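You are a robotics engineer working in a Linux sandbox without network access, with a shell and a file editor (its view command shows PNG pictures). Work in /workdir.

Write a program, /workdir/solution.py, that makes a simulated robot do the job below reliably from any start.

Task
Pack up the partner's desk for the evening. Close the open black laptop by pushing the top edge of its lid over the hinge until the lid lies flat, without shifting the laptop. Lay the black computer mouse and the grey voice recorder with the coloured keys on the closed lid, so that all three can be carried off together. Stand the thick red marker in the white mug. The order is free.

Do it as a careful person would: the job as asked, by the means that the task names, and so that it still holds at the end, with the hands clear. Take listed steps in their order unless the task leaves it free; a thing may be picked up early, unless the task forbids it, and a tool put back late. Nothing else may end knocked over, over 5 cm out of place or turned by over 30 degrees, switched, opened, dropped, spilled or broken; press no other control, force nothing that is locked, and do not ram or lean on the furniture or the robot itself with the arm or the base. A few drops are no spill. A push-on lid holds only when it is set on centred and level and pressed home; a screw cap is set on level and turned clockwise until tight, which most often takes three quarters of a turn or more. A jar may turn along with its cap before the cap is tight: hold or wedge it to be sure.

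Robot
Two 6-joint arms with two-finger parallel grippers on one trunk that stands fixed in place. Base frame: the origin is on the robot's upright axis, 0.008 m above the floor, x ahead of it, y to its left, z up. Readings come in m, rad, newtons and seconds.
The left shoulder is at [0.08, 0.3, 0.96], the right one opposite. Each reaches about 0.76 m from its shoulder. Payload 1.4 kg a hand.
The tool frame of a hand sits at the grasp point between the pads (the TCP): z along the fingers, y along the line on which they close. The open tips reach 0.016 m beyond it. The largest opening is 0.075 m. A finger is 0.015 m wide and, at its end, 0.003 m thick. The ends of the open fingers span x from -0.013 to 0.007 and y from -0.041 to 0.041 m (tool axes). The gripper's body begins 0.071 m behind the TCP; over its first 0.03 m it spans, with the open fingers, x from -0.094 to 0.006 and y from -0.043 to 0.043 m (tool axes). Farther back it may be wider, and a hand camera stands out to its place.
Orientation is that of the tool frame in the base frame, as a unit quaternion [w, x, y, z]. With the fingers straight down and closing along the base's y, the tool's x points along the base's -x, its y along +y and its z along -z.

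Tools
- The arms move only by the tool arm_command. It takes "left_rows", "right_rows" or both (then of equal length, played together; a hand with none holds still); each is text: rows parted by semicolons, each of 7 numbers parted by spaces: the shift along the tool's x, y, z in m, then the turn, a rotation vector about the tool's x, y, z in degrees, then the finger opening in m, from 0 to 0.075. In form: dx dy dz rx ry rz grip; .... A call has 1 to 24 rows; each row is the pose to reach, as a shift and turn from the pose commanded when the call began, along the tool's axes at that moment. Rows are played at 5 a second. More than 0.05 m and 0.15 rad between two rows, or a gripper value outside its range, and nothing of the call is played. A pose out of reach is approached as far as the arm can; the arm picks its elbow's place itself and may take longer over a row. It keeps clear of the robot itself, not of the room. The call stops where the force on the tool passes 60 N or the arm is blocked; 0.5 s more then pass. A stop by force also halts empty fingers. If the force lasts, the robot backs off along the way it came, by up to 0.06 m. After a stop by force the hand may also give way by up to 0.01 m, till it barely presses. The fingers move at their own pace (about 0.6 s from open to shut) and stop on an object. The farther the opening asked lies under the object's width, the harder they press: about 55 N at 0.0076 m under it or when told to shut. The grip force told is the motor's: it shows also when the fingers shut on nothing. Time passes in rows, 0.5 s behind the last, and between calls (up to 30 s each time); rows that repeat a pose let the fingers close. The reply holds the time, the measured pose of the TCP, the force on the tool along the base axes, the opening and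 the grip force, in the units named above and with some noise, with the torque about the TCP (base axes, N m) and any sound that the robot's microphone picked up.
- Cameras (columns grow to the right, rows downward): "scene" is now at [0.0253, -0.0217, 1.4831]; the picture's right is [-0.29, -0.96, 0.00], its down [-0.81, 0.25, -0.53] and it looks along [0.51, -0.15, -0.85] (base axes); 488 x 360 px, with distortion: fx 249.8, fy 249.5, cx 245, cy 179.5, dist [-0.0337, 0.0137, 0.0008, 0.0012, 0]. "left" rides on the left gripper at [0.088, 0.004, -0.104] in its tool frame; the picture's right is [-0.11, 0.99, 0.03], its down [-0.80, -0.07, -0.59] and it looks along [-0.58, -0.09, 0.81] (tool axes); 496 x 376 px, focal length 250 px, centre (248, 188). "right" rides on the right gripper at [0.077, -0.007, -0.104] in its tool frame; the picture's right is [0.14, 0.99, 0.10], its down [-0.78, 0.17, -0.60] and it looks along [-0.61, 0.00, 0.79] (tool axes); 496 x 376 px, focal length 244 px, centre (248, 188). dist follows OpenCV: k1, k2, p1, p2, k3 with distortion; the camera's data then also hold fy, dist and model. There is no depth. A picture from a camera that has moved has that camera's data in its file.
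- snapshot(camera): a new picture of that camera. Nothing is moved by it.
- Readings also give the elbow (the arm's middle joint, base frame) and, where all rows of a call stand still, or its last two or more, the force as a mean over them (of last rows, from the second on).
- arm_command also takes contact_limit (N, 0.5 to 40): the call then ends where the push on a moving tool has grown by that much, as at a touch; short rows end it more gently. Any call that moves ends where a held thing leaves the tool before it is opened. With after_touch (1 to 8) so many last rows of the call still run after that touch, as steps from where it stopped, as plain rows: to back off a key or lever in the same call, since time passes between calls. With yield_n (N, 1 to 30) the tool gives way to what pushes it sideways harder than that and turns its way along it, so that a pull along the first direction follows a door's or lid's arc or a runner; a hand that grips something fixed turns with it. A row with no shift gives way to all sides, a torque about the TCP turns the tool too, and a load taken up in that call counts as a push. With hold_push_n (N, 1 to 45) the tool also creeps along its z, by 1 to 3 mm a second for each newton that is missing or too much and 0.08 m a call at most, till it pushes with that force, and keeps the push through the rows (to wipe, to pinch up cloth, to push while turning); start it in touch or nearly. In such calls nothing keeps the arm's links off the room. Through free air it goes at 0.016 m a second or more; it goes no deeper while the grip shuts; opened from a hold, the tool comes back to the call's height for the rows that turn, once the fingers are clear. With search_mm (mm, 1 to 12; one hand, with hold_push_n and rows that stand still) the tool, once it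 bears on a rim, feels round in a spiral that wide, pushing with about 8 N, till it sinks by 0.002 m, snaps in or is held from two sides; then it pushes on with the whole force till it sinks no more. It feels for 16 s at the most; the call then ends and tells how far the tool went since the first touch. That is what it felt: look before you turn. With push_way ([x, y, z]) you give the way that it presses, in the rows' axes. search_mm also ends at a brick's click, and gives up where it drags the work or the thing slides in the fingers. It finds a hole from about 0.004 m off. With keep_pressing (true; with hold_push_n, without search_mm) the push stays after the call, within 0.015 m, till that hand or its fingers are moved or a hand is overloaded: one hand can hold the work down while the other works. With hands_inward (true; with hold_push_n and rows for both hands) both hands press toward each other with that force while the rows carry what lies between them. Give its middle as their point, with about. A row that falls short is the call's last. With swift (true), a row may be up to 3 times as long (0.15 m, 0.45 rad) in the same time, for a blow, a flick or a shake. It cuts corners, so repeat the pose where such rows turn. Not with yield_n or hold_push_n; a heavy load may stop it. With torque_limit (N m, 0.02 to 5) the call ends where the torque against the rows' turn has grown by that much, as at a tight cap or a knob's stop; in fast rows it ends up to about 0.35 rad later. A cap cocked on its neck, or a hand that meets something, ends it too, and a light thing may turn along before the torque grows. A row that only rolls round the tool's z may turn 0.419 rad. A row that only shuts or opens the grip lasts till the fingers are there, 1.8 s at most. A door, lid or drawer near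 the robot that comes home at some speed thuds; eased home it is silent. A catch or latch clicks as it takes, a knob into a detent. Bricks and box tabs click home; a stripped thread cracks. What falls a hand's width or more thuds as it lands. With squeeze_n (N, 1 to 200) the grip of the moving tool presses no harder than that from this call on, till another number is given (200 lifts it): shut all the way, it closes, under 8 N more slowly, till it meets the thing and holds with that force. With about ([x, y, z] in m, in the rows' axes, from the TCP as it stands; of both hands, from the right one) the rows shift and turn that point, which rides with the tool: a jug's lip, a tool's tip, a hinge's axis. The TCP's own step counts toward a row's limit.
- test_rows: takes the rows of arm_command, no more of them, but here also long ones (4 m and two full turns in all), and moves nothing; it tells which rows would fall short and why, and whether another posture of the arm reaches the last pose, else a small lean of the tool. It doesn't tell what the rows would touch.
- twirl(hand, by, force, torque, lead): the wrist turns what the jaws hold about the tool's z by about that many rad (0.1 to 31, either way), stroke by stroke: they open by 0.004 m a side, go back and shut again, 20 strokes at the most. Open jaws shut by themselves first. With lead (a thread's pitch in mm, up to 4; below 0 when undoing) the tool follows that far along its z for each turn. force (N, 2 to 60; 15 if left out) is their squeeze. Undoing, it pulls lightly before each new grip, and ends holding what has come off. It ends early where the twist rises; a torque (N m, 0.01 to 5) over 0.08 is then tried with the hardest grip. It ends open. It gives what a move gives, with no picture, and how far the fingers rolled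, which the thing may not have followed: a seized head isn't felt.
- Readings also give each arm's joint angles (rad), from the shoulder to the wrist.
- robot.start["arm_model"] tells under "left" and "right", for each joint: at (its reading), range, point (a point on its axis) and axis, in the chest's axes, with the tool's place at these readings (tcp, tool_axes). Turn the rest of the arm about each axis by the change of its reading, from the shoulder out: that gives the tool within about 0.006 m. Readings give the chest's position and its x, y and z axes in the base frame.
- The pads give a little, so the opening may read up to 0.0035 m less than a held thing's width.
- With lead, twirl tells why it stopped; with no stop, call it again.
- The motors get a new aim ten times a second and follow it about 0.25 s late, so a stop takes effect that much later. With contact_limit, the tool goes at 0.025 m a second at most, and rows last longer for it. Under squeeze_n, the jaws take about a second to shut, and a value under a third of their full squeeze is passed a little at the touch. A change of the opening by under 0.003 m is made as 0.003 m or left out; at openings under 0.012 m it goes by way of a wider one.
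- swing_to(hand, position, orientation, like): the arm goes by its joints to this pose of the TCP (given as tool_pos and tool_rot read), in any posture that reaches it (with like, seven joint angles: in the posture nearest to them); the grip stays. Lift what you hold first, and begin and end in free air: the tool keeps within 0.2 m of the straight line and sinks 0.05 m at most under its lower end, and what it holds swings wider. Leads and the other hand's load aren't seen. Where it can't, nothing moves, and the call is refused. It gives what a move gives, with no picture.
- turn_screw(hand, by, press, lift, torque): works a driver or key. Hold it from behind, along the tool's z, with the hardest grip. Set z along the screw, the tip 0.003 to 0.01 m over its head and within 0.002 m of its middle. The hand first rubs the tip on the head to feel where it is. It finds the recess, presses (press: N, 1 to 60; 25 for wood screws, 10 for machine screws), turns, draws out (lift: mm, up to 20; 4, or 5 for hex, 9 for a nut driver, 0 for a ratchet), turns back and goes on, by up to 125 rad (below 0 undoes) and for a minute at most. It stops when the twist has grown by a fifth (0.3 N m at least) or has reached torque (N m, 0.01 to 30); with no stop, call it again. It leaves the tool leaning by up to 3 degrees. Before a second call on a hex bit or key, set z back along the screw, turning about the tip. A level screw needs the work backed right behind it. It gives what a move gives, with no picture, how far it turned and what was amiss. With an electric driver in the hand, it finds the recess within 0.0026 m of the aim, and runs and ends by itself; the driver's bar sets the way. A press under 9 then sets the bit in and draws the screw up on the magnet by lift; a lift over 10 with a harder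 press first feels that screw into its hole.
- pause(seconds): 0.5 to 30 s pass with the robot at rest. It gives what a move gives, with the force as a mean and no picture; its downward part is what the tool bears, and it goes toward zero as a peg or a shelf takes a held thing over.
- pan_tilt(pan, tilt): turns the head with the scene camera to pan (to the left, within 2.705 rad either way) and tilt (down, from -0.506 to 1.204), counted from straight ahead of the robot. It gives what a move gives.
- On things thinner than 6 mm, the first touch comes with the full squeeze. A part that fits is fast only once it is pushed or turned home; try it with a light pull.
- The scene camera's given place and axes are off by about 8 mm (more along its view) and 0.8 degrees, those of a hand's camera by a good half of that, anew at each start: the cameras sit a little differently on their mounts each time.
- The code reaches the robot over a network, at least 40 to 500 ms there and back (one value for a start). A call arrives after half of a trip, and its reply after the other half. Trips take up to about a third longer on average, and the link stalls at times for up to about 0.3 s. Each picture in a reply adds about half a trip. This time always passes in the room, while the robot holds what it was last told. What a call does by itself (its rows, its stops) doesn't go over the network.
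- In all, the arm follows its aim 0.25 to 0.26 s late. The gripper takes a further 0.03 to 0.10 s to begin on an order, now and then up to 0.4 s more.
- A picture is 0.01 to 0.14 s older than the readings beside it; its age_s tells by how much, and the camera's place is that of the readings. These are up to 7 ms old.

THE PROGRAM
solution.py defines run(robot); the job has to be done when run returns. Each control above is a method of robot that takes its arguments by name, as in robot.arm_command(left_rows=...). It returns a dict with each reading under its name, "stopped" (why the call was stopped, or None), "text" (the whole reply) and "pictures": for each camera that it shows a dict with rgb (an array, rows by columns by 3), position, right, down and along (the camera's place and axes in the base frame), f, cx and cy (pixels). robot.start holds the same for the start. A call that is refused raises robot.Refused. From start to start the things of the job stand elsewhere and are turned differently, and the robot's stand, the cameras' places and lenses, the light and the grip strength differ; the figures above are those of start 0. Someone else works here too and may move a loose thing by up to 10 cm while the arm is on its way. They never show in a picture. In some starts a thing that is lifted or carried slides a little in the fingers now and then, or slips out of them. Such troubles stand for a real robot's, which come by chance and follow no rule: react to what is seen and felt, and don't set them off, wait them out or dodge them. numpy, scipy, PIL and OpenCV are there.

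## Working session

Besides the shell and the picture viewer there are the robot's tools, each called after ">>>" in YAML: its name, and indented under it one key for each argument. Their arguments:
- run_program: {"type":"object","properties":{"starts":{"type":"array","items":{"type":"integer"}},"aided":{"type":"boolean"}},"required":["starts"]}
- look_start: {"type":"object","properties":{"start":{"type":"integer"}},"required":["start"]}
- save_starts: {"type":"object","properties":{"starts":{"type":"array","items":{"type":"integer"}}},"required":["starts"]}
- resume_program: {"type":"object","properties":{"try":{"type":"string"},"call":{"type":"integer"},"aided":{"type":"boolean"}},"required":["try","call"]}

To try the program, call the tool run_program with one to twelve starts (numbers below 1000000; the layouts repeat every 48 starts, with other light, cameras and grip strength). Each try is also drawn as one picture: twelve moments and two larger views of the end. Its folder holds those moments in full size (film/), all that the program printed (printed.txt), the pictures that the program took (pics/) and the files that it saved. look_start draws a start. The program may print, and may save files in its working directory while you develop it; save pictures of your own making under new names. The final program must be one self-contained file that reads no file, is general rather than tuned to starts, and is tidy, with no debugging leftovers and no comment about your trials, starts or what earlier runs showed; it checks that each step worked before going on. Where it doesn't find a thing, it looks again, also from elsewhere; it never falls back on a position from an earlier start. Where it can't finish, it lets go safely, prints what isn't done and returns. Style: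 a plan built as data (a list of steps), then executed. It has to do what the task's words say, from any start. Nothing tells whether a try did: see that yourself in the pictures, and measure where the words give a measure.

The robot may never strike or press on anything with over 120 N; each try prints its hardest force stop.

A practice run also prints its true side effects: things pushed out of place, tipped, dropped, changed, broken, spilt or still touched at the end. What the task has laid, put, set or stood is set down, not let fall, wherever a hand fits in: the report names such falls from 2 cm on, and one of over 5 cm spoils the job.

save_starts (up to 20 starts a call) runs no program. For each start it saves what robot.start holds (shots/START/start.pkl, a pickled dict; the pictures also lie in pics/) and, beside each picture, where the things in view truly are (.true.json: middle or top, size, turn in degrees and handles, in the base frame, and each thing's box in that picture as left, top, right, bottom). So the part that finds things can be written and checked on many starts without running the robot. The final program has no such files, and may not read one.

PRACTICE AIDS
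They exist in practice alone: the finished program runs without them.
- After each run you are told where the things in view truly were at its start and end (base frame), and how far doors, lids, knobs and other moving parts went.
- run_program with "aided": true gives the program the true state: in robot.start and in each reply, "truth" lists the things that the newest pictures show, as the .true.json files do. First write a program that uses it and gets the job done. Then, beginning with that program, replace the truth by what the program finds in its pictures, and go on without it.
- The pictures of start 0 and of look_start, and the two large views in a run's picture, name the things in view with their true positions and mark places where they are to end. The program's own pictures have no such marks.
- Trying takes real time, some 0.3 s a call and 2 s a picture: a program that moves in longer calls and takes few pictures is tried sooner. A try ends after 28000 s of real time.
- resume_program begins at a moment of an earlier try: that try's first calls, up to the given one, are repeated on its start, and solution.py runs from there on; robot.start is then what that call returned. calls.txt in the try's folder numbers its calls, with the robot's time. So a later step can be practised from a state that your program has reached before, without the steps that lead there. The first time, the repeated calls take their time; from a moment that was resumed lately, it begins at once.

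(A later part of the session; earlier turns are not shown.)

>>> run_program:
  starts: [915607,196716,791574,505626,781467,581998,596873,142426,831080,156093,57526,43852]

```text
start 915607: the program ran to its end; ended at 266 s after 225 calls; force stops 0; side effects: none; picture: runs/060_start915607/film.png
truly, at the start (base frame, m): partner laptop lid middle [0.476, -0.271, 0.885], turned to 105.0 degrees (shut 0.0, open 105.0); computer mouse middle [0.591, 0.054, 0.767], turned -90.0 degrees; partner laptop middle [0.49, -0.119, 0.755], turned 175.0 degrees; voice recorder middle [0.408, 0.135, 0.758], turned 91.0 degrees; marker middle [0.416, 0.276, 0.756], turned 173.0 degrees; mug middle [0.549, 0.222, 0.795], turned 63.0 degrees; voice recorder record key middle [0.412, 0.135, 0.771], slid to -0.0 (shut 0.0, open 0.002); voice recorder stop key middle [0.434, 0.135, 0.771], slid to -0.0 (shut 0.0, open 0.002); voice recorder play key middle [0.456, 0.135, 0.771], slid to -0.0 (shut 0.0, open 0.002); partner laptop print key middle [0.337, -0.149, 0.762], slid to -0.0 (shut 0.0, open 0.002); summons sheet middle [0.777, 0.434, 0.748], its own corners [[0.626, 0.535, 0.748], [0.632, 0.325, 0.748], [0.928, 0.333, 0.748], [0.923, 0.543, 0.747]], 100% lying open
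truly, at the end (base frame, m): partner laptop lid middle [0.49, -0.118, 0.769], turned to -0.0 degrees (shut 0.0, open 105.0); computer mouse middle [0.516, -0.106, 0.792], turned -105.0 degrees; partner laptop middle [0.49, -0.119, 0.755], turned 175.0 degrees; voice recorder middle [0.383, -0.119, 0.783], turned -6.0 degrees; marker middle [0.551, 0.205, 0.823], turned 149.0 degrees; mug middle [0.552, 0.214, 0.795], turned 64.0 degrees; voice recorder play key middle [0.379, -0.167, 0.796], slid to -0.0 (shut 0.0, open 0.002); voice recorder stop key middle [0.381, -0.145, 0.796], slid to -0.0 (shut 0.0, open 0.002); voice recorder record key middle [0.383, -0.123, 0.796], slid to -0.0 (shut 0.0, open 0.002)
truly, parts that move: partner laptop lid turns from 0 (shut) to 105 (open) degrees: 105 at the start, -0 to 105 on the way, -0 at the end; voice recorder record key slides from 0 (shut) to 2 (open) mm: -0 at the start, -0 to -0 on the way, -0 at the end; voice recorder stop key slides from 0 (shut) to 2 (open) mm: -0 at the start, -0 to -0 on the way, -0 at the end; voice recorder play key slides from 0 (shut) to 2 (open) mm: -0 at the start, -0 to -0 on the way, -0 at the end; partner laptop print key slides from 0 (shut) to 2 (open) mm: -0 at the start, -0 to -0 on the way, -0 at the end; partner laptop power key slides from 0 (shut) to 2 (open) mm: -0 at the start, -0 to -0 on the way, -0 at the end
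The desk is packed up.

start 196716: the program ran to its end; ended at 344 s after 268 calls; force stops 0; side effects: none; picture: runs/060_start196716/film.png
truly, at the start (base frame, m): partner laptop lid middle [0.563, -0.264, 0.897], turned to 105.0 degrees (shut 0.0, open 105.0); computer mouse middle [0.611, 0.129, 0.777], turned -12.0 degrees; partner laptop middle [0.544, -0.112, 0.767], turned -173.0 degrees; voice recorder middle [0.472, 0.114, 0.77], turned 34.0 degrees; marker middle [0.425, 0.328, 0.768], turned 86.0 degrees; mug middle [0.589, 0.285, 0.807], turned 20.0 degrees; partner laptop power key middle [0.408, -0.227, 0.773], slid to -0.0 (shut 0.0, open 0.002); voice recorder record key middle [0.475, 0.111, 0.783], slid to -0.0 (shut 0.0, open 0.002); voice recorder stop key middle [0.487, 0.092, 0.783], slid to -0.0 (shut 0.0, open 0.002); partner laptop print key middle [0.401, -0.174, 0.773], slid to -0.0 (shut 0.0, open 0.002); voice recorder play key middle [0.499, 0.074, 0.783], slid to -0.0 (shut 0.0, open 0.002); summons sheet middle [0.744, 0.496, 0.759], its own corners [[0.577, 0.568, 0.76], [0.621, 0.362, 0.76], [0.911, 0.425, 0.76], [0.867, 0.63, 0.759]], 100% lying open
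truly, at the end (base frame, m): partner laptop lid middle [0.544, -0.111, 0.781], turned to -0.0 degrees (shut 0.0, open 105.0); computer mouse middle [0.609, -0.126, 0.801], turned -86.0 degrees; partner laptop middle [0.544, -0.112, 0.767], turned -173.0 degrees; voice recorder middle [0.451, -0.126, 0.795], turned 11.0 degrees; marker middle [0.587, 0.284, 0.829], turned 56.0 degrees; mug middle [0.596, 0.284, 0.807], turned 20.0 degrees; voice recorder play key middle [0.46, -0.173, 0.807], slid to -0.0 (shut 0.0, open 0.002); voice recorder stop key middle [0.456, -0.151, 0.807], slid to -0.0 (shut 0.0, open 0.002); voice recorder record key middle [0.452, -0.13, 0.807], slid to -0.0 (shut 0.0, open 0.002)
truly, parts that move: partner laptop lid turns from 0 (shut) to 105 (open) degrees: 105 at the start, -0 to 105 on the way, -0 at the end; partner laptop power key slides from 0 (shut) to 2 (open) mm: -0 at the start, -0 to -0 on the way, -0 at the end; voice recorder record key slides from 0 (shut) to 2 (open) mm: -0 at the start, -0 to -0 on the way, -0 at the end; voice recorder stop key slides from 0 (shut) to 2 (open) mm: -0 at the start, -0 to -0 on the way, -0 at the end; partner laptop print key slides from 0 (shut) to 2 (open) mm: -0 at the start, -0 to -0 on the way, -0 at the end; voice recorder play key slides from 0 (shut) to 2 (open) mm: -0 at the start, -0 to -0 on the way, -0 at the end
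The desk is packed up.

start 791574: the program ran to its end; ended at 448 s after 360 calls; force stops 0; side effects: none; picture: runs/060_start791574/film.png
truly, at the start (base frame, m): partner laptop lid middle [0.564, -0.341, 0.893], turned to 105.0 degrees (shut 0.0, open 105.0); computer mouse middle [0.634, 0.069, 0.773], turned 165.0 degrees; partner laptop middle [0.54, -0.19, 0.762], turned -171.0 degrees; voice recorder middle [0.468, 0.071, 0.766], turned 104.0 degrees; marker middle [0.492, 0.277, 0.764], turned 90.0 degrees; mug middle [0.656, 0.206, 0.802], turned 92.0 degrees; partner laptop power key middle [0.408, -0.309, 0.769], slid to -0.0 (shut 0.0, open 0.002); partner laptop print key middle [0.399, -0.256, 0.769], slid to -0.0 (shut 0.0, open 0.002); voice recorder record key middle [0.472, 0.071, 0.779], slid to -0.0 (shut 0.0, open 0.002); voice recorder stop key middle [0.493, 0.077, 0.779], slid to -0.0 (shut 0.0, open 0.002); voice recorder play key middle [0.514, 0.082, 0.779], slid to -0.0 (shut 0.0, open 0.002); summons sheet middle [0.791, 0.449, 0.755], its own corners [[0.631, 0.535, 0.756], [0.657, 0.327, 0.756], [0.951, 0.363, 0.756], [0.926, 0.571, 0.755]], 100% lying open
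truly, at the end (base frame, m): partner laptop lid middle [0.538, -0.192, 0.776], turned to -0.0 degrees (shut 0.0, open 105.0); computer mouse middle [0.432, -0.209, 0.798], turned -171.0 degrees; partner laptop middle [0.539, -0.193, 0.762], turned -170.0 degrees; voice recorder middle [0.583, -0.184, 0.79], turned 143.0 degrees; marker middle [0.681, 0.191, 0.831], turned -11.0 degrees; mug middle [0.659, 0.205, 0.802], turned 92.0 degrees
truly, parts that move: partner laptop lid turns from 0 (shut) to 105 (open) degrees: 105 at the start, -0 to 105 on the way, -0 at the end; partner laptop power key slides from 0 (shut) to 2 (open) mm: -0 at the start, -0 to -0 on the way, -0 at the end; partner laptop print key slides from 0 (shut) to 2 (open) mm: -0 at the start, -0 to -0 on the way, -0 at the end; voice recorder record key slides from 0 (shut) to 2 (open) mm: -0 at the start, -0 to -0 on the way, -0 at the end; voice recorder stop key slides from 0 (shut) to 2 (open) mm: -0 at the start, -0 to -0 on the way, -0 at the end; voice recorder play key slides from 0 (shut) to 2 (open) mm: -0 at the start, -0 to -0 on the way, -0 at the end
Setback: stopped in row 3 (right hand): the held thing left the tool; the commanded pose is now the measured one
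The desk is packed up.

start 505626: the program ran to its end; ended at 436 s after 342 calls; force stops 0; side effects: none; picture: runs/060_start505626/film.png
truly, at the start (base frame, m): partner laptop lid middle [0.628, -0.265, 0.891], turned to 105.0 degrees (shut 0.0, open 105.0); computer mouse middle [0.645, 0.036, 0.773], turned 78.0 degrees; partner laptop middle [0.48, -0.225, 0.761], turned -105.0 degrees; voice recorder middle [0.469, 0.108, 0.765], turned -98.0 degrees; marker middle [0.441, 0.245, 0.763], turned 71.0 degrees; mug middle [0.596, 0.252, 0.801], turned -136.0 degrees; partner laptop print key middle [0.483, -0.38, 0.768], slid to -0.0 (shut 0.0, open 0.002); voice recorder play key middle [0.422, 0.114, 0.778], slid to -0.0 (shut 0.0, open 0.002); voice recorder stop key middle [0.443, 0.111, 0.778], slid to -0.0 (shut 0.0, open 0.002); voice recorder record key middle [0.465, 0.108, 0.778], slid to -0.0 (shut 0.0, open 0.002)
truly, at the end (base frame, m): partner laptop lid middle [0.479, -0.225, 0.775], turned to -0.0 degrees (shut 0.0, open 105.0); computer mouse middle [0.472, -0.251, 0.797], turned 41.0 degrees; partner laptop middle [0.48, -0.225, 0.761], turned -105.0 degrees; voice recorder middle [0.509, -0.126, 0.789], turned -111.0 degrees; marker middle [0.6, 0.258, 0.83], turned -149.0 degrees; mug middle [0.6, 0.251, 0.801], turned -136.0 degrees
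truly, parts that move: partner laptop lid turns from 0 (shut) to 105 (open) degrees: 105 at the start, -0 to 105 on the way, -0 at the end; partner laptop print key slides from 0 (shut) to 2 (open) mm: -0 at the start, -0 to -0 on the way, -0 at the end; voice recorder play key slides from 0 (shut) to 2 (open) mm: -0 at the start, -0 to -0 on the way, -0 at the end; voice recorder stop key slides from 0 (shut) to 2 (open) mm: -0 at the start, -0 to -0 on the way, -0 at the end; voice recorder record key slides from 0 (shut) to 2 (open) mm: -0 at the start, -0 to -0 on the way, -0 at the end; partner laptop power key slides from 0 (shut) to 2 (open) mm: -0 at the start, -0 to -0 on the way, -0 at the end
The desk is packed up.

start 781467: the program ran to its end; ended at 406 s after 250 calls; force stops 0; side effects: none; picture: runs/060_start781467/film.png
truly, at the start (base frame, m): partner laptop lid middle [0.513, -0.303, 0.895], turned to 105.0 degrees (shut 0.0, open 105.0); computer mouse middle [0.601, 0.122, 0.776], turned 116.0 degrees; partner laptop middle [0.531, -0.151, 0.765], turned 173.0 degrees; voice recorder middle [0.441, 0.105, 0.769], turned -90.0 degrees; marker middle [0.466, 0.352, 0.767], turned -122.0 degrees; mug middle [0.561, 0.248, 0.805], turned -1.0 degrees; voice recorder play key middle [0.393, 0.105, 0.781], slid to -0.0 (shut 0.0, open 0.002); voice recorder stop key middle [0.415, 0.105, 0.781], slid to -0.0 (shut 0.0, open 0.002); voice recorder record key middle [0.437, 0.105, 0.781], slid to -0.0 (shut 0.0, open 0.002); mobile phone middle [0.506, -0.794, 0.762], turned -87.0 degrees; partner laptop print key middle [0.378, -0.178, 0.772], slid to -0.0 (shut 0.0, open 0.002); summons sheet middle [0.771,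 0.469, 0.758], its own corners [[0.612, 0.557, 0.758], [0.635, 0.348, 0.758], [0.93, 0.381, 0.758], [0.907, 0.59, 0.758]], 100% lying open
truly, at the end (base frame, m): partner laptop lid middle [0.531, -0.15, 0.779], turned to -0.0 degrees (shut 0.0, open 105.0); computer mouse middle [0.472, -0.118, 0.8], turned 80.0 degrees; partner laptop middle [0.531, -0.151, 0.765], turned 173.0 degrees; voice recorder middle [0.59, -0.154, 0.793], turned -23.0 degrees; marker middle [0.572, 0.263, 0.834], turned -150.0 degrees; mug middle [0.569, 0.249, 0.805], turned -4.0 degrees
truly, parts that move: partner laptop lid turns from 0 (shut) to 105 (open) degrees: 105 at the start, -0 to 105 on the way, -0 at the end; voice recorder play key slides from 0 (shut) to 2 (open) mm: -0 at the start, -0 to -0 on the way, -0 at the end; voice recorder stop key slides from 0 (shut) to 2 (open) mm: -0 at the start, -0 to -0 on the way, -0 at the end; voice recorder record key slides from 0 (shut) to 2 (open) mm: -0 at the start, -0 to -0 on the way, -0 at the end; partner laptop print key slides from 0 (shut) to 2 (open) mm: -0 at the start, -0 to -0 on the way, -0 at the end; partner laptop power key slides from 0 (shut) to 2 (open) mm: -0 at the start, -0 to -0 on the way, -0 at the end
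The desk is packed up.

start 581998: the program ran to its end; ended at 398 s after 312 calls; force stops 0; side effects: none; picture: runs/060_start581998/film.png
truly, at the start (base frame, m): partner laptop lid middle [0.622, -0.232, 0.895], turned to 105.0 degrees (shut 0.0, open 105.0); computer mouse middle [0.682, 0.142, 0.775], turned -177.0 degrees; partner laptop middle [0.588, -0.083, 0.765], turned -167.0 degrees; voice recorder middle [0.517, 0.104, 0.768], turned 78.0 degrees; marker middle [0.47, 0.295, 0.766], turned 140.0 degrees; mug middle [0.597, 0.296, 0.805], turned 72.0 degrees; partner laptop power key middle [0.464, -0.211, 0.771], slid to -0.0 (shut 0.0, open 0.002); partner laptop print key middle [0.452, -0.159, 0.771], slid to -0.0 (shut 0.0, open 0.002); voice recorder record key middle [0.521, 0.103, 0.781], slid to -0.0 (shut 0.0, open 0.002); voice recorder stop key middle [0.542, 0.098, 0.781], slid to -0.0 (shut 0.0, open 0.002); voice recorder play key middle [0.564, 0.093, 0.781], slid to -0.0 (shut 0.0, open 0.002); summons sheet middle [0.774, 0.5, 0.757], its own corners [[0.608, 0.574, 0.758], [0.649, 0.368, 0.758], [0.94, 0.425, 0.758], [0.9, 0.631, 0.757]], 100% lying open
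truly, at the end (base frame, m): partner laptop lid middle [0.588, -0.082, 0.779], turned to -0.0 degrees (shut 0.0, open 105.0); computer mouse middle [0.491, -0.093, 0.799], turned -164.0 degrees; partner laptop middle [0.588, -0.083, 0.765], turned -167.0 degrees; voice recorder middle [0.641, -0.067, 0.793], turned 147.0 degrees; marker middle [0.596, 0.285, 0.833], turned -98.0 degrees; mug middle [0.599, 0.294, 0.805], turned 72.0 degrees
truly, parts that move: partner laptop lid turns from 0 (shut) to 105 (open) degrees: 105 at the start, -0 to 105 on the way, -0 at the end; partner laptop power key slides from 0 (shut) to 2 (open) mm: -0 at the start, -0 to -0 on the way, -0 at the end; partner laptop print key slides from 0 (shut) to 2 (open) mm: -0 at the start, -0 to -0 on the way, -0 at the end; voice recorder record key slides from 0 (shut) to 2 (open) mm: -0 at the start, -0 to -0 on the way, -0 at the end; voice recorder stop key slides from 0 (shut) to 2 (open) mm: -0 at the start, -0 to -0 on the way, -0 at the end; voice recorder play key slides from 0 (shut) to 2 (open) mm: -0 at the start, -0 to -0 on the way, -0 at the end
The desk is packed up.

start 596873: the program ran to its end; ended at 321 s after 270 calls; force stops 0; side effects: none; picture: runs/060_start596873/film.png
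truly, at the start (base frame, m): partner laptop lid middle [0.555, -0.223, 0.88], turned to 105.0 degrees (shut 0.0, open 105.0); computer mouse middle [0.56, 0.19, 0.763], turned -145.0 degrees; partner laptop middle [0.568, -0.071, 0.75], turned 175.0 degrees; voice recorder middle [0.407, 0.12, 0.754], turned -87.0 degrees; marker middle [0.404, 0.234, 0.752], turned 159.0 degrees; mug middle [0.542, 0.303, 0.79], turned -177.0 degrees; voice recorder record key middle [0.403, 0.12, 0.766], slid to -0.0 (shut 0.0, open 0.002); voice recorder stop key middle [0.381, 0.119, 0.766], slid to -0.0 (shut 0.0, open 0.002); partner laptop power key middle [0.411, -0.154, 0.757], slid to -0.0 (shut 0.0, open 0.002); voice recorder play key middle [0.359, 0.118, 0.766], slid to -0.0 (shut 0.0, open 0.002); partner laptop print key middle [0.415, -0.101, 0.757], slid to -0.0 (shut 0.0, open 0.002); summons sheet middle [0.769, 0.503, 0.743], its own corners [[0.607, 0.585, 0.743], [0.638, 0.377, 0.743], [0.932, 0.422, 0.743], [0.9, 0.629, 0.743]], 100% lying open
truly, at the end (base frame, m): partner laptop lid middle [0.568, -0.07, 0.764], turned to -0.0 degrees (shut 0.0, open 105.0); computer mouse middle [0.468, -0.029, 0.787], turned 162.0 degrees; partner laptop middle [0.568, -0.071, 0.75], turned 175.0 degrees; voice recorder middle [0.62, -0.076, 0.778], turned -51.0 degrees; marker middle [0.573, 0.314, 0.812], turned -134.0 degrees; mug middle [0.548, 0.306, 0.79], turned -177.0 degrees
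truly, parts that move: partner laptop lid turns from 0 (shut) to 105 (open) degrees: 105 at the start, -0 to 105 on the way, -0 at the end; voice recorder record key slides from 0 (shut) to 2 (open) mm: -0 at the start, -0 to -0 on the way, -0 at the end; voice recorder stop key slides from 0 (shut) to 2 (open) mm: -0 at the start, -0 to -0 on the way, -0 at the end; partner laptop power key slides from 0 (shut) to 2 (open) mm: -0 at the start, -0 to -0 on the way, -0 at the end; voice recorder play key slides from 0 (shut) to 2 (open) mm: -0 at the start, -0 to -0 on the way, -0 at the end; partner laptop print key slides from 0 (shut) to 2 (open) mm: -0 at the start, -0 to -0 on the way, -0 at the end
Setback: stopped in row 1 (left hand): the held thing left the tool; the commanded pose is now the measured one
The desk is packed up.

start 142426: the program ran to its end; ended at 374 s after 283 calls; force stops 0; side effects: none; picture: runs/060_start142426/film.png
truly, at the start (base frame, m): partner laptop lid middle [0.553, -0.28, 0.882], turned to 105.0 degrees (shut 0.0, open 105.0); computer mouse middle [0.609, 0.191, 0.764], turned 176.0 degrees; partner laptop middle [0.504, -0.135, 0.751], turned -161.0 degrees; voice recorder middle [0.436, 0.139, 0.755], turned 134.0 degrees; marker middle [0.397, 0.294, 0.753], turned 103.0 degrees; mug middle [0.493, 0.313, 0.791], turned 107.0 degrees; voice recorder play key middle [0.471, 0.172, 0.768], slid to -0.0 (shut 0.0, open 0.002); voice recorder stop key middle [0.455, 0.157, 0.768], slid to -0.0 (shut 0.0, open 0.002); voice recorder record key middle [0.439, 0.142, 0.768], slid to -0.0 (shut 0.0, open 0.002); partner laptop power key middle [0.394, -0.275, 0.758], slid to -0.0 (shut 0.0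, open 0.002); partner laptop print key middle [0.377, -0.224, 0.758], slid to -0.0 (shut 0.0, open 0.002); mobile phone middle [0.619, -0.724, 0.748], turned -78.0 degrees; summons sheet middle [0.698, 0.564, 0.744], its own corners [[0.527, 0.628, 0.745], [0.581, 0.425, 0.745], [0.868, 0.501, 0.745], [0.815, 0.704, 0.744]], 100% lying open; court diary middle [0.81, 0.307, 0.784], turned -73.0 degrees
truly, at the end (base frame, m): partner laptop lid middle [0.504, -0.134, 0.765], turned to -0.0 degrees (shut 0.0, open 105.0); computer mouse middle [0.433, -0.157, 0.788], turned -161.0 degrees; partner laptop middle [0.504, -0.135, 0.751], turned -161.0 degrees; voice recorder middle [0.555, -0.119, 0.779], turned 48.0 degrees; marker middle [0.513, 0.291, 0.814], turned -61.0 degrees; mug middle [0.503, 0.317, 0.791], turned 107.0 degrees
truly, parts that move: partner laptop lid turns from 0 (shut) to 105 (open) degrees: 105 at the start, -0 to 105 on the way, -0 at the end; voice recorder play key slides from 0 (shut) to 2 (open) mm: -0 at the start, -0 to -0 on the way, -0 at the end; voice recorder stop key slides from 0 (shut) to 2 (open) mm: -0 at the start, -0 to -0 on the way, -0 at the end; voice recorder record key slides from 0 (shut) to 2 (open) mm: -0 at the start, -0 to -0 on the way, -0 at the end; partner laptop power key slides from 0 (shut) to 2 (open) mm: -0 at the start, -0 to -0 on the way, -0 at the end; partner laptop print key slides from 0 (shut) to 2 (open) mm: -0 at the start, -0 to -0 on the way, -0 at the end
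Setback: the mouse is no longer where it was seen
The desk is packed up.

start 831080: the program ran to its end; ended at 659 s after 392 calls; force stops 0; side effects: none; picture: runs/060_start831080/film.png
truly, at the start (base frame, m): partner laptop lid middle [0.741, -0.101, 0.897], turned to 105.0 degrees (shut 0.0, open 105.0); computer mouse middle [0.625, 0.131, 0.78], turned 71.0 degrees; partner laptop middle [0.589, -0.122, 0.767], turned -82.0 degrees; voice recorder middle [0.452, 0.141, 0.77], turned -100.0 degrees; marker middle [0.422, 0.315, 0.768], turned -117.0 degrees; mug middle [0.593, 0.291, 0.807], turned 78.0 degrees; voice recorder play key middle [0.405, 0.15, 0.783], slid to -0.0 (shut 0.0, open 0.002); voice recorder stop key middle [0.426, 0.146, 0.783], slid to -0.0 (shut 0.0, open 0.002); voice recorder record key middle [0.448, 0.142, 0.783], slid to -0.0 (shut 0.0, open 0.002); partner laptop print key middle [0.654, -0.264, 0.774], slid to -0.0 (shut 0.0, open 0.002); partner laptop power key middle [0.706, -0.256, 0.774], slid to -0.0 (shut 0.0, open 0.002); summons sheet middle [0.765, 0.515, 0.76], its own corners [[0.599, 0.591, 0.76], [0.638, 0.384, 0.76], [0.93, 0.44, 0.76], [0.891, 0.646, 0.76]], 100% lying open
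truly, at the end (base frame, m): partner laptop lid middle [0.588, -0.122, 0.781], turned to -0.0 degrees (shut 0.0, open 105.0); computer mouse middle [0.608, -0.173, 0.804], turned 65.0 degrees; partner laptop middle [0.589, -0.122, 0.767], turned -82.0 degrees; voice recorder middle [0.578, -0.024, 0.795], turned -78.0 degrees; marker middle [0.585, 0.273, 0.835], turned 88.0 degrees; mug middle [0.594, 0.291, 0.807], turned 78.0 degrees
truly, parts that move: partner laptop lid turns from 0 (shut) to 105 (open) degrees: 105 at the start, -0 to 105.2 on the way, -0 at the end; voice recorder play key slides from 0 (shut) to 2 (open) mm: -0 at the start, -0 to -0 on the way, -0 at the end; voice recorder stop key slides from 0 (shut) to 2 (open) mm: -0 at the start, -0 to -0 on the way, -0 at the end; voice recorder record key slides from 0 (shut) to 2 (open) mm: -0 at the start, -0 to -0 on the way, -0 at the end; partner laptop print key slides from 0 (shut) to 2 (open) mm: -0 at the start, -0 to -0 on the way, -0 at the end; partner laptop power key slides from 0 (shut) to 2 (open) mm: -0 at the start, -0 to -0 on the way, -0 at the end
Setback: the mouse is no longer where it was seen
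The desk is packed up.

start 156093: the program ran to its end; ended at 364 s after 266 calls; force stops 0; side effects: none; picture: runs/060_start156093/film.png
truly, at the start (base frame, m): partner laptop lid middle [0.539, -0.214, 0.886], turned to 105.0 degrees (shut 0.0, open 105.0); computer mouse middle [0.605, 0.126, 0.769], turned 174.0 degrees; partner laptop middle [0.548, -0.061, 0.756], turned 177.0 degrees; voice recorder middle [0.477, 0.157, 0.76], turned 86.0 degrees; marker middle [0.451, 0.364, 0.758], turned -27.0 degrees; mug middle [0.607, 0.278, 0.796], turned 82.0 degrees; partner laptop power key middle [0.393, -0.149, 0.763], slid to -0.0 (shut 0.0, open 0.002); voice recorder record key middle [0.481, 0.157, 0.773], slid to -0.0 (shut 0.0, open 0.002); voice recorder stop key middle [0.503, 0.155, 0.773], slid to -0.0 (shut 0.0, open 0.002); voice recorder play key middle [0.525, 0.154, 0.773], slid to -0.0 (shut 0.0, open 0.002); partner laptop print key middle [0.396, -0.096, 0.763], slid to -0.0 (shut 0.0, open 0.002); summons sheet middle [0.744, 0.521, 0.749], its own corners [[0.579, 0.597, 0.75], [0.617, 0.391, 0.75], [0.909, 0.444, 0.749], [0.871, 0.651, 0.749]], 100% lying open
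truly, at the end (base frame, m): partner laptop lid middle [0.548, -0.06, 0.77], turned to -0.0 degrees (shut 0.0, open 105.0); computer mouse middle [0.597, -0.006, 0.793], turned -96.0 degrees; partner laptop middle [0.548, -0.061, 0.756], turned 177.0 degrees; voice recorder middle [0.458, -0.054, 0.784], turned 0.0 degrees; marker middle [0.608, 0.281, 0.824], turned -85.0 degrees; mug middle [0.611, 0.279, 0.796], turned 82.0 degrees; voice recorder play key middle [0.458, -0.102, 0.797], slid to -0.0 (shut 0.0, open 0.002)
truly, parts that move: partner laptop lid turns from 0 (shut) to 105 (open) degrees: 105 at the start, -0 to 105 on the way, -0 at the end; partner laptop power key slides from 0 (shut) to 2 (open) mm: -0 at the start, -0 to -0 on the way, -0 at the end; voice recorder record key slides from 0 (shut) to 2 (open) mm: -0 at the start, -0 to -0 on the way, -0 at the end; voice recorder stop key slides from 0 (shut) to 2 (open) mm: -0 at the start, -0 to -0 on the way, -0 at the end; voice recorder play key slides from 0 (shut) to 2 (open) mm: -0 at the start, -0 to -0 on the way, -0 at the end; partner laptop print key slides from 0 (shut) to 2 (open) mm: -0 at the start, -0 to -0 on the way, -0 at the end
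The desk is packed up.

start 57526: the program ran to its end; ended at 375 s after 257 calls; force stops 0; side effects: none; picture: runs/060_start57526/film.png
truly, at the start (base frame, m): partner laptop lid middle [0.592, -0.199, 0.889], turned to 105.0 degrees (shut 0.0, open 105.0); computer mouse middle [0.568, 0.236, 0.769], turned -119.0 degrees; partner laptop middle [0.549, -0.052, 0.758], turned -164.0 degrees; voice recorder middle [0.426, 0.17, 0.762], turned -117.0 degrees; marker middle [0.413, 0.447, 0.76], turned -63.0 degrees; mug middle [0.521, 0.376, 0.798], turned 98.0 degrees; voice recorder play key middle [0.383, 0.192, 0.775], slid to -0.0 (shut 0.0, open 0.002); voice recorder stop key middle [0.403, 0.182, 0.775], slid to -0.0 (shut 0.0, open 0.002); voice recorder record key middle [0.422, 0.172, 0.775], slid to -0.0 (shut 0.0, open 0.002); partner laptop print key middle [0.418, -0.136, 0.765], slid to -0.0 (shut 0.0, open 0.002); summons sheet middle [0.753, 0.531, 0.751], its own corners [[0.589, 0.61, 0.752], [0.624, 0.403, 0.752], [0.917, 0.452, 0.752], [0.882, 0.659, 0.751]], 100% lying open
truly, at the end (base frame, m): partner laptop lid middle [0.549, -0.051, 0.772], turned to -0.0 degrees (shut 0.0, open 105.0); computer mouse middle [0.457, -0.098, 0.793], turned -161.0 degrees; partner laptop middle [0.549, -0.052, 0.758], turned -164.0 degrees; voice recorder middle [0.599, -0.048, 0.786], turned -135.0 degrees; marker middle [0.539, 0.355, 0.821], turned 140.0 degrees; mug middle [0.528, 0.379, 0.798], turned 100.0 degrees
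truly, parts that move: partner laptop lid turns from 0 (shut) to 105 (open) degrees: 105 at the start, -0 to 105 on the way, -0 at the end; voice recorder play key slides from 0 (shut) to 2 (open) mm: -0 at the start, -0 to -0 on the way, -0 at the end; voice recorder stop key slides from 0 (shut) to 2 (open) mm: -0 at the start, -0 to -0 on the way, -0 at the end; voice recorder record key slides from 0 (shut) to 2 (open) mm: -0 at the start, -0 to -0 on the way, -0 at the end; partner laptop print key slides from 0 (shut) to 2 (open) mm: -0 at the start, -0 to -0 on the way, -0 at the end
The desk is packed up.

start 43852: the program ran to its end; ended at 415 s after 303 calls; force stops 0; side effects: desk mug was pushed out of place; picture: runs/060_start43852/film.png
truly, at the start (base frame, m): partner laptop lid middle [0.548, -0.263, 0.895], turned to 104.2 degrees (shut 0.0, open 105.0); computer mouse middle [0.628, 0.088, 0.777], turned 145.0 degrees; partner laptop middle [0.563, -0.113, 0.764], turned 174.0 degrees; voice recorder middle [0.414, 0.163, 0.768], turned -131.0 degrees; marker middle [0.507, 0.332, 0.766], turned -37.0 degrees; mug middle [0.654, 0.229, 0.804], turned 84.0 degrees; voice recorder play key middle [0.377, 0.194, 0.781], slid to -0.0 (shut 0.0, open 0.002); voice recorder stop key middle [0.394, 0.18, 0.781], slid to -0.0 (shut 0.0, open 0.002); voice recorder record key middle [0.411, 0.165, 0.781], slid to -0.0 (shut 0.0, open 0.002); partner laptop print key middle [0.41, -0.141, 0.771], slid to -0.0 (shut 0.0, open 0.002); summons sheet middle [0.79, 0.438, 0.757], its own corners [[0.629, 0.523, 0.758], [0.656, 0.315, 0.758], [0.95, 0.353, 0.757], [0.923, 0.562, 0.757]], 100% lying open
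truly, at the end (base frame, m): partner laptop lid middle [0.563, -0.112, 0.778], turned to -0.0 degrees (shut 0.0, open 105.0); computer mouse middle [0.466, -0.095, 0.801], turned -8.0 degrees; partner laptop middle [0.563, -0.113, 0.764], turned 174.0 degrees; voice recorder middle [0.578, -0.122, 0.792], turned 170.0 degrees; marker middle [0.666, 0.159, 0.827], turned -172.0 degrees; mug middle [0.675, 0.179, 0.804], turned 94.0 degrees
truly, parts that move: partner laptop lid turns from 0 (shut) to 105 (open) degrees: 104.2 at the start, -0 to 104.2 on the way, -0 at the end; voice recorder play key slides from 0 (shut) to 2 (open) mm: -0 at the start, -0 to -0 on the way, -0 at the end; voice recorder stop key slides from 0 (shut) to 2 (open) mm: -0 at the start, -0 to -0 on the way, -0 at the end; voice recorder record key slides from 0 (shut) to 2 (open) mm: -0 at the start, -0 to -0 on the way, -0 at the end; partner laptop print key slides from 0 (shut) to 2 (open) mm: -0 at the start, -0 to -0 on the way, -0 at the end; partner laptop power key slides from 0 (shut) to 2 (open) mm: -0 at the start, -0 to -0 on the way, -0 at the end
Setback: stopped in row 12 (left hand): the held thing left the tool; the commanded pose is now the measured one
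The desk is packed up.
```

```bash
cd /workdir; ls; ls runs | tail -15; ls runs/060_start43852; cat runs/060_start43852/printed.txt; cmp solution.py dev/final_060.py && echo same
```

```text
dev
pics
runs
shots
solution.py
start0
059_start91
059_start92
059_start95
060_start142426
060_start156093
060_start196716
060_start43852
060_start505626
060_start57526
060_start581998
060_start596873
060_start781467
060_start791574
060_start831080
060_start915607
calls.txt
film
film.png
pics
printed.txt
solution.py
Setback: stopped in row 12 (left hand): the held thing left the tool; the commanded pose is now the measured one
The desk is packed up.
same
```

```bash
cd /workdir; cut -c1-170 runs/060_start43852/calls.txt | head -150; cat dev/lapmove.py; cat dev/mont.py
```

```text
1 0.8 s swing_to
2 1.7 s swing_to
3 5.6 s arm_command
4 9.5 s arm_command
5 10.7 s pan_tilt
6 10.9 s snapshot
7 17.8 s arm_command
8 21.0 s arm_command
9 22.3 s arm_command
10 22.5 s snapshot
11 23.4 s arm_command
12 24.3 s arm_command
13 25.2 s arm_command
14 26.1 s arm_command
15 26.9 s arm_command
16 27.9 s arm_command
17 28.1 s snapshot
18 29.7 s arm_command
19 33.2 s arm_command
20 36.5 s arm_command
21 36.6 s snapshot
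22 44.5 s arm_command
23 48.6 s arm_command
24 53.9 s arm_command
25 54.8 s arm_command
26 55.9 s arm_command
27 56.0 s test_rows
28 57.1 s arm_command
29 58.8 s arm_command
30 59.0 s test_rows
31 60.6 s arm_command
32 60.8 s test_rows
33 61.9 s arm_command
34 62.1 s test_rows
35 63.0 s arm_command
36 63.2 s test_rows
37 64.1 s arm_command
38 64.2 s test_rows
39 65.3 s arm_command
40 65.5 s test_rows
41 66.4 s arm_command
42 66.6 s test_rows
43 67.5 s arm_command
44 67.7 s test_rows
45 68.8 s arm_command
46 69.0 s test_rows
47 70.0 s arm_command
48 70.2 s test_rows
49 71.3 s arm_command
50 71.5 s test_rows
51 72.5 s arm_command
52 72.7 s test_rows
53 73.6 s arm_command
54 73.8 s test_rows
55 74.6 s arm_command
56 74.8 s test_rows
57 75.7 s arm_command
58 75.9 s test_rows
59 77.0 s arm_command
60 77.1 s test_rows
61 78.3 s arm_command
62 78.5 s test_rows
63 79.4 s arm_command
64 79.5 s test_rows
65 80.4 s arm_command
66 80.6 s test_rows
67 81.5 s arm_command
68 82.4 s arm_command
69 83.5 s arm_command
70 84.7 s arm_command
71 89.5 s arm_command
72 90.7 s arm_command
73 91.8 s arm_command
74 93.7 s arm_command
75 98.4 s arm_command
76 98.6 s snapshot
77 104.7 s arm_command
78 109.6 s arm_command
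79 110.7 s arm_command
80 110.8 s test_rows
81 112.4 s arm_command
82 112.6 s test_rows
83 113.5 s arm_command
84 113.6 s test_rows
85 114.5 s arm_command
86 114.7 s test_rows
87 115.6 s arm_command
88 115.8 s test_rows
89 116.7 s arm_command
90 116.9 s test_rows
91 117.8 s arm_command
92 118.0 s test_rows
93 118.9 s arm_command
94 119.0 s test_rows
95 119.9 s arm_command
96 120.1 s test_rows
97 121.0 s arm_command
98 121.1 s test_rows
99 122.0 s arm_command
100 122.3 s test_rows
101 123.1 s arm_command
102 123.3 s test_rows
103 124.2 s arm_command
104 124.3 s test_rows
105 125.2 s arm_command
106 125.4 s test_rows
107 126.4 s arm_command
108 126.6 s test_rows
109 127.8 s arm_command
110 128.0 s test_rows
111 129.3 s arm_command
112 129.5 s test_rows
113 131.0 s arm_command
114 131.2 s test_rows
115 132.7 s arm_command
116 132.8 s test_rows
117 134.3 s arm_command
118 134.5 s test_rows
119 135.8 s arm_command
120 136.0 s test_rows
121 137.1 s arm_command
122 137.2 s test_rows
123 138.3 s arm_command
124 138.5 s test_rows
125 139.8 s arm_command
126 141.4 s arm_command
127 142.5 s arm_command
128 143.8 s arm_command
129 149.3 s arm_command
130 149.5 s snapshot
131 153.2 s arm_command
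132 157.7 s arm_command
133 158.6 s arm_command
134 158.7 s snapshot
135 160.5 s arm_command
136 160.6 s snapshot
137 162.2 s arm_command
138 162.3 s snapshot
139 163.9 s arm_command
140 164.8 s arm_command
141 165.6 s arm_command
142 166.5 s arm_command
143 167.4 s arm_command
144 168.4 s arm_command
145 169.3 s arm_command
146 170.2 s arm_command
147 171.1 s arm_command
148 172.6 s arm_command
149 173.9 s arm_command
150 177.2 s arm_command
import pickle,sys,numpy as np
log=pickle.load(open('/workdir/runs/%s/log.pkl'%sys.argv[1],'rb'))
last=None
for i,(n,kw,r) in enumerate(log):
    T={t['name']:t for t in r.get('truth',[])}
    l=T.get('partner laptop')
    if l:
        c=np.array(l['centre'])
        if last is not None and np.linalg.norm(c-last)>0.002: print(i,n,list(kw)[:1],l['centre'],l['yaw'],l['tilt'],T.get('partner laptop lid',{}).get('now'))
        last=c
import sys,glob
from PIL import Image, ImageDraw
d,lo,n=sys.argv[1],int(sys.argv[2]),int(sys.argv[3])
fs=[f for f in sorted(glob.glob('/workdir/runs/%s/pics/*.png'%d)) if int(f.split('/')[-1][:3])>=lo][:n]
W=Image.new('RGB',(496*3,376*((len(fs)+2)//3)))
for i,f in enumerate(fs):
    m=Image.open(f).convert('RGB'); ImageDraw.Draw(m).text((5,5),f.split('/')[-1],fill=(255,255,0)); W.paste(m,(496*(i%3),376*(i//3)))
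W.save(sys.argv[4])
```

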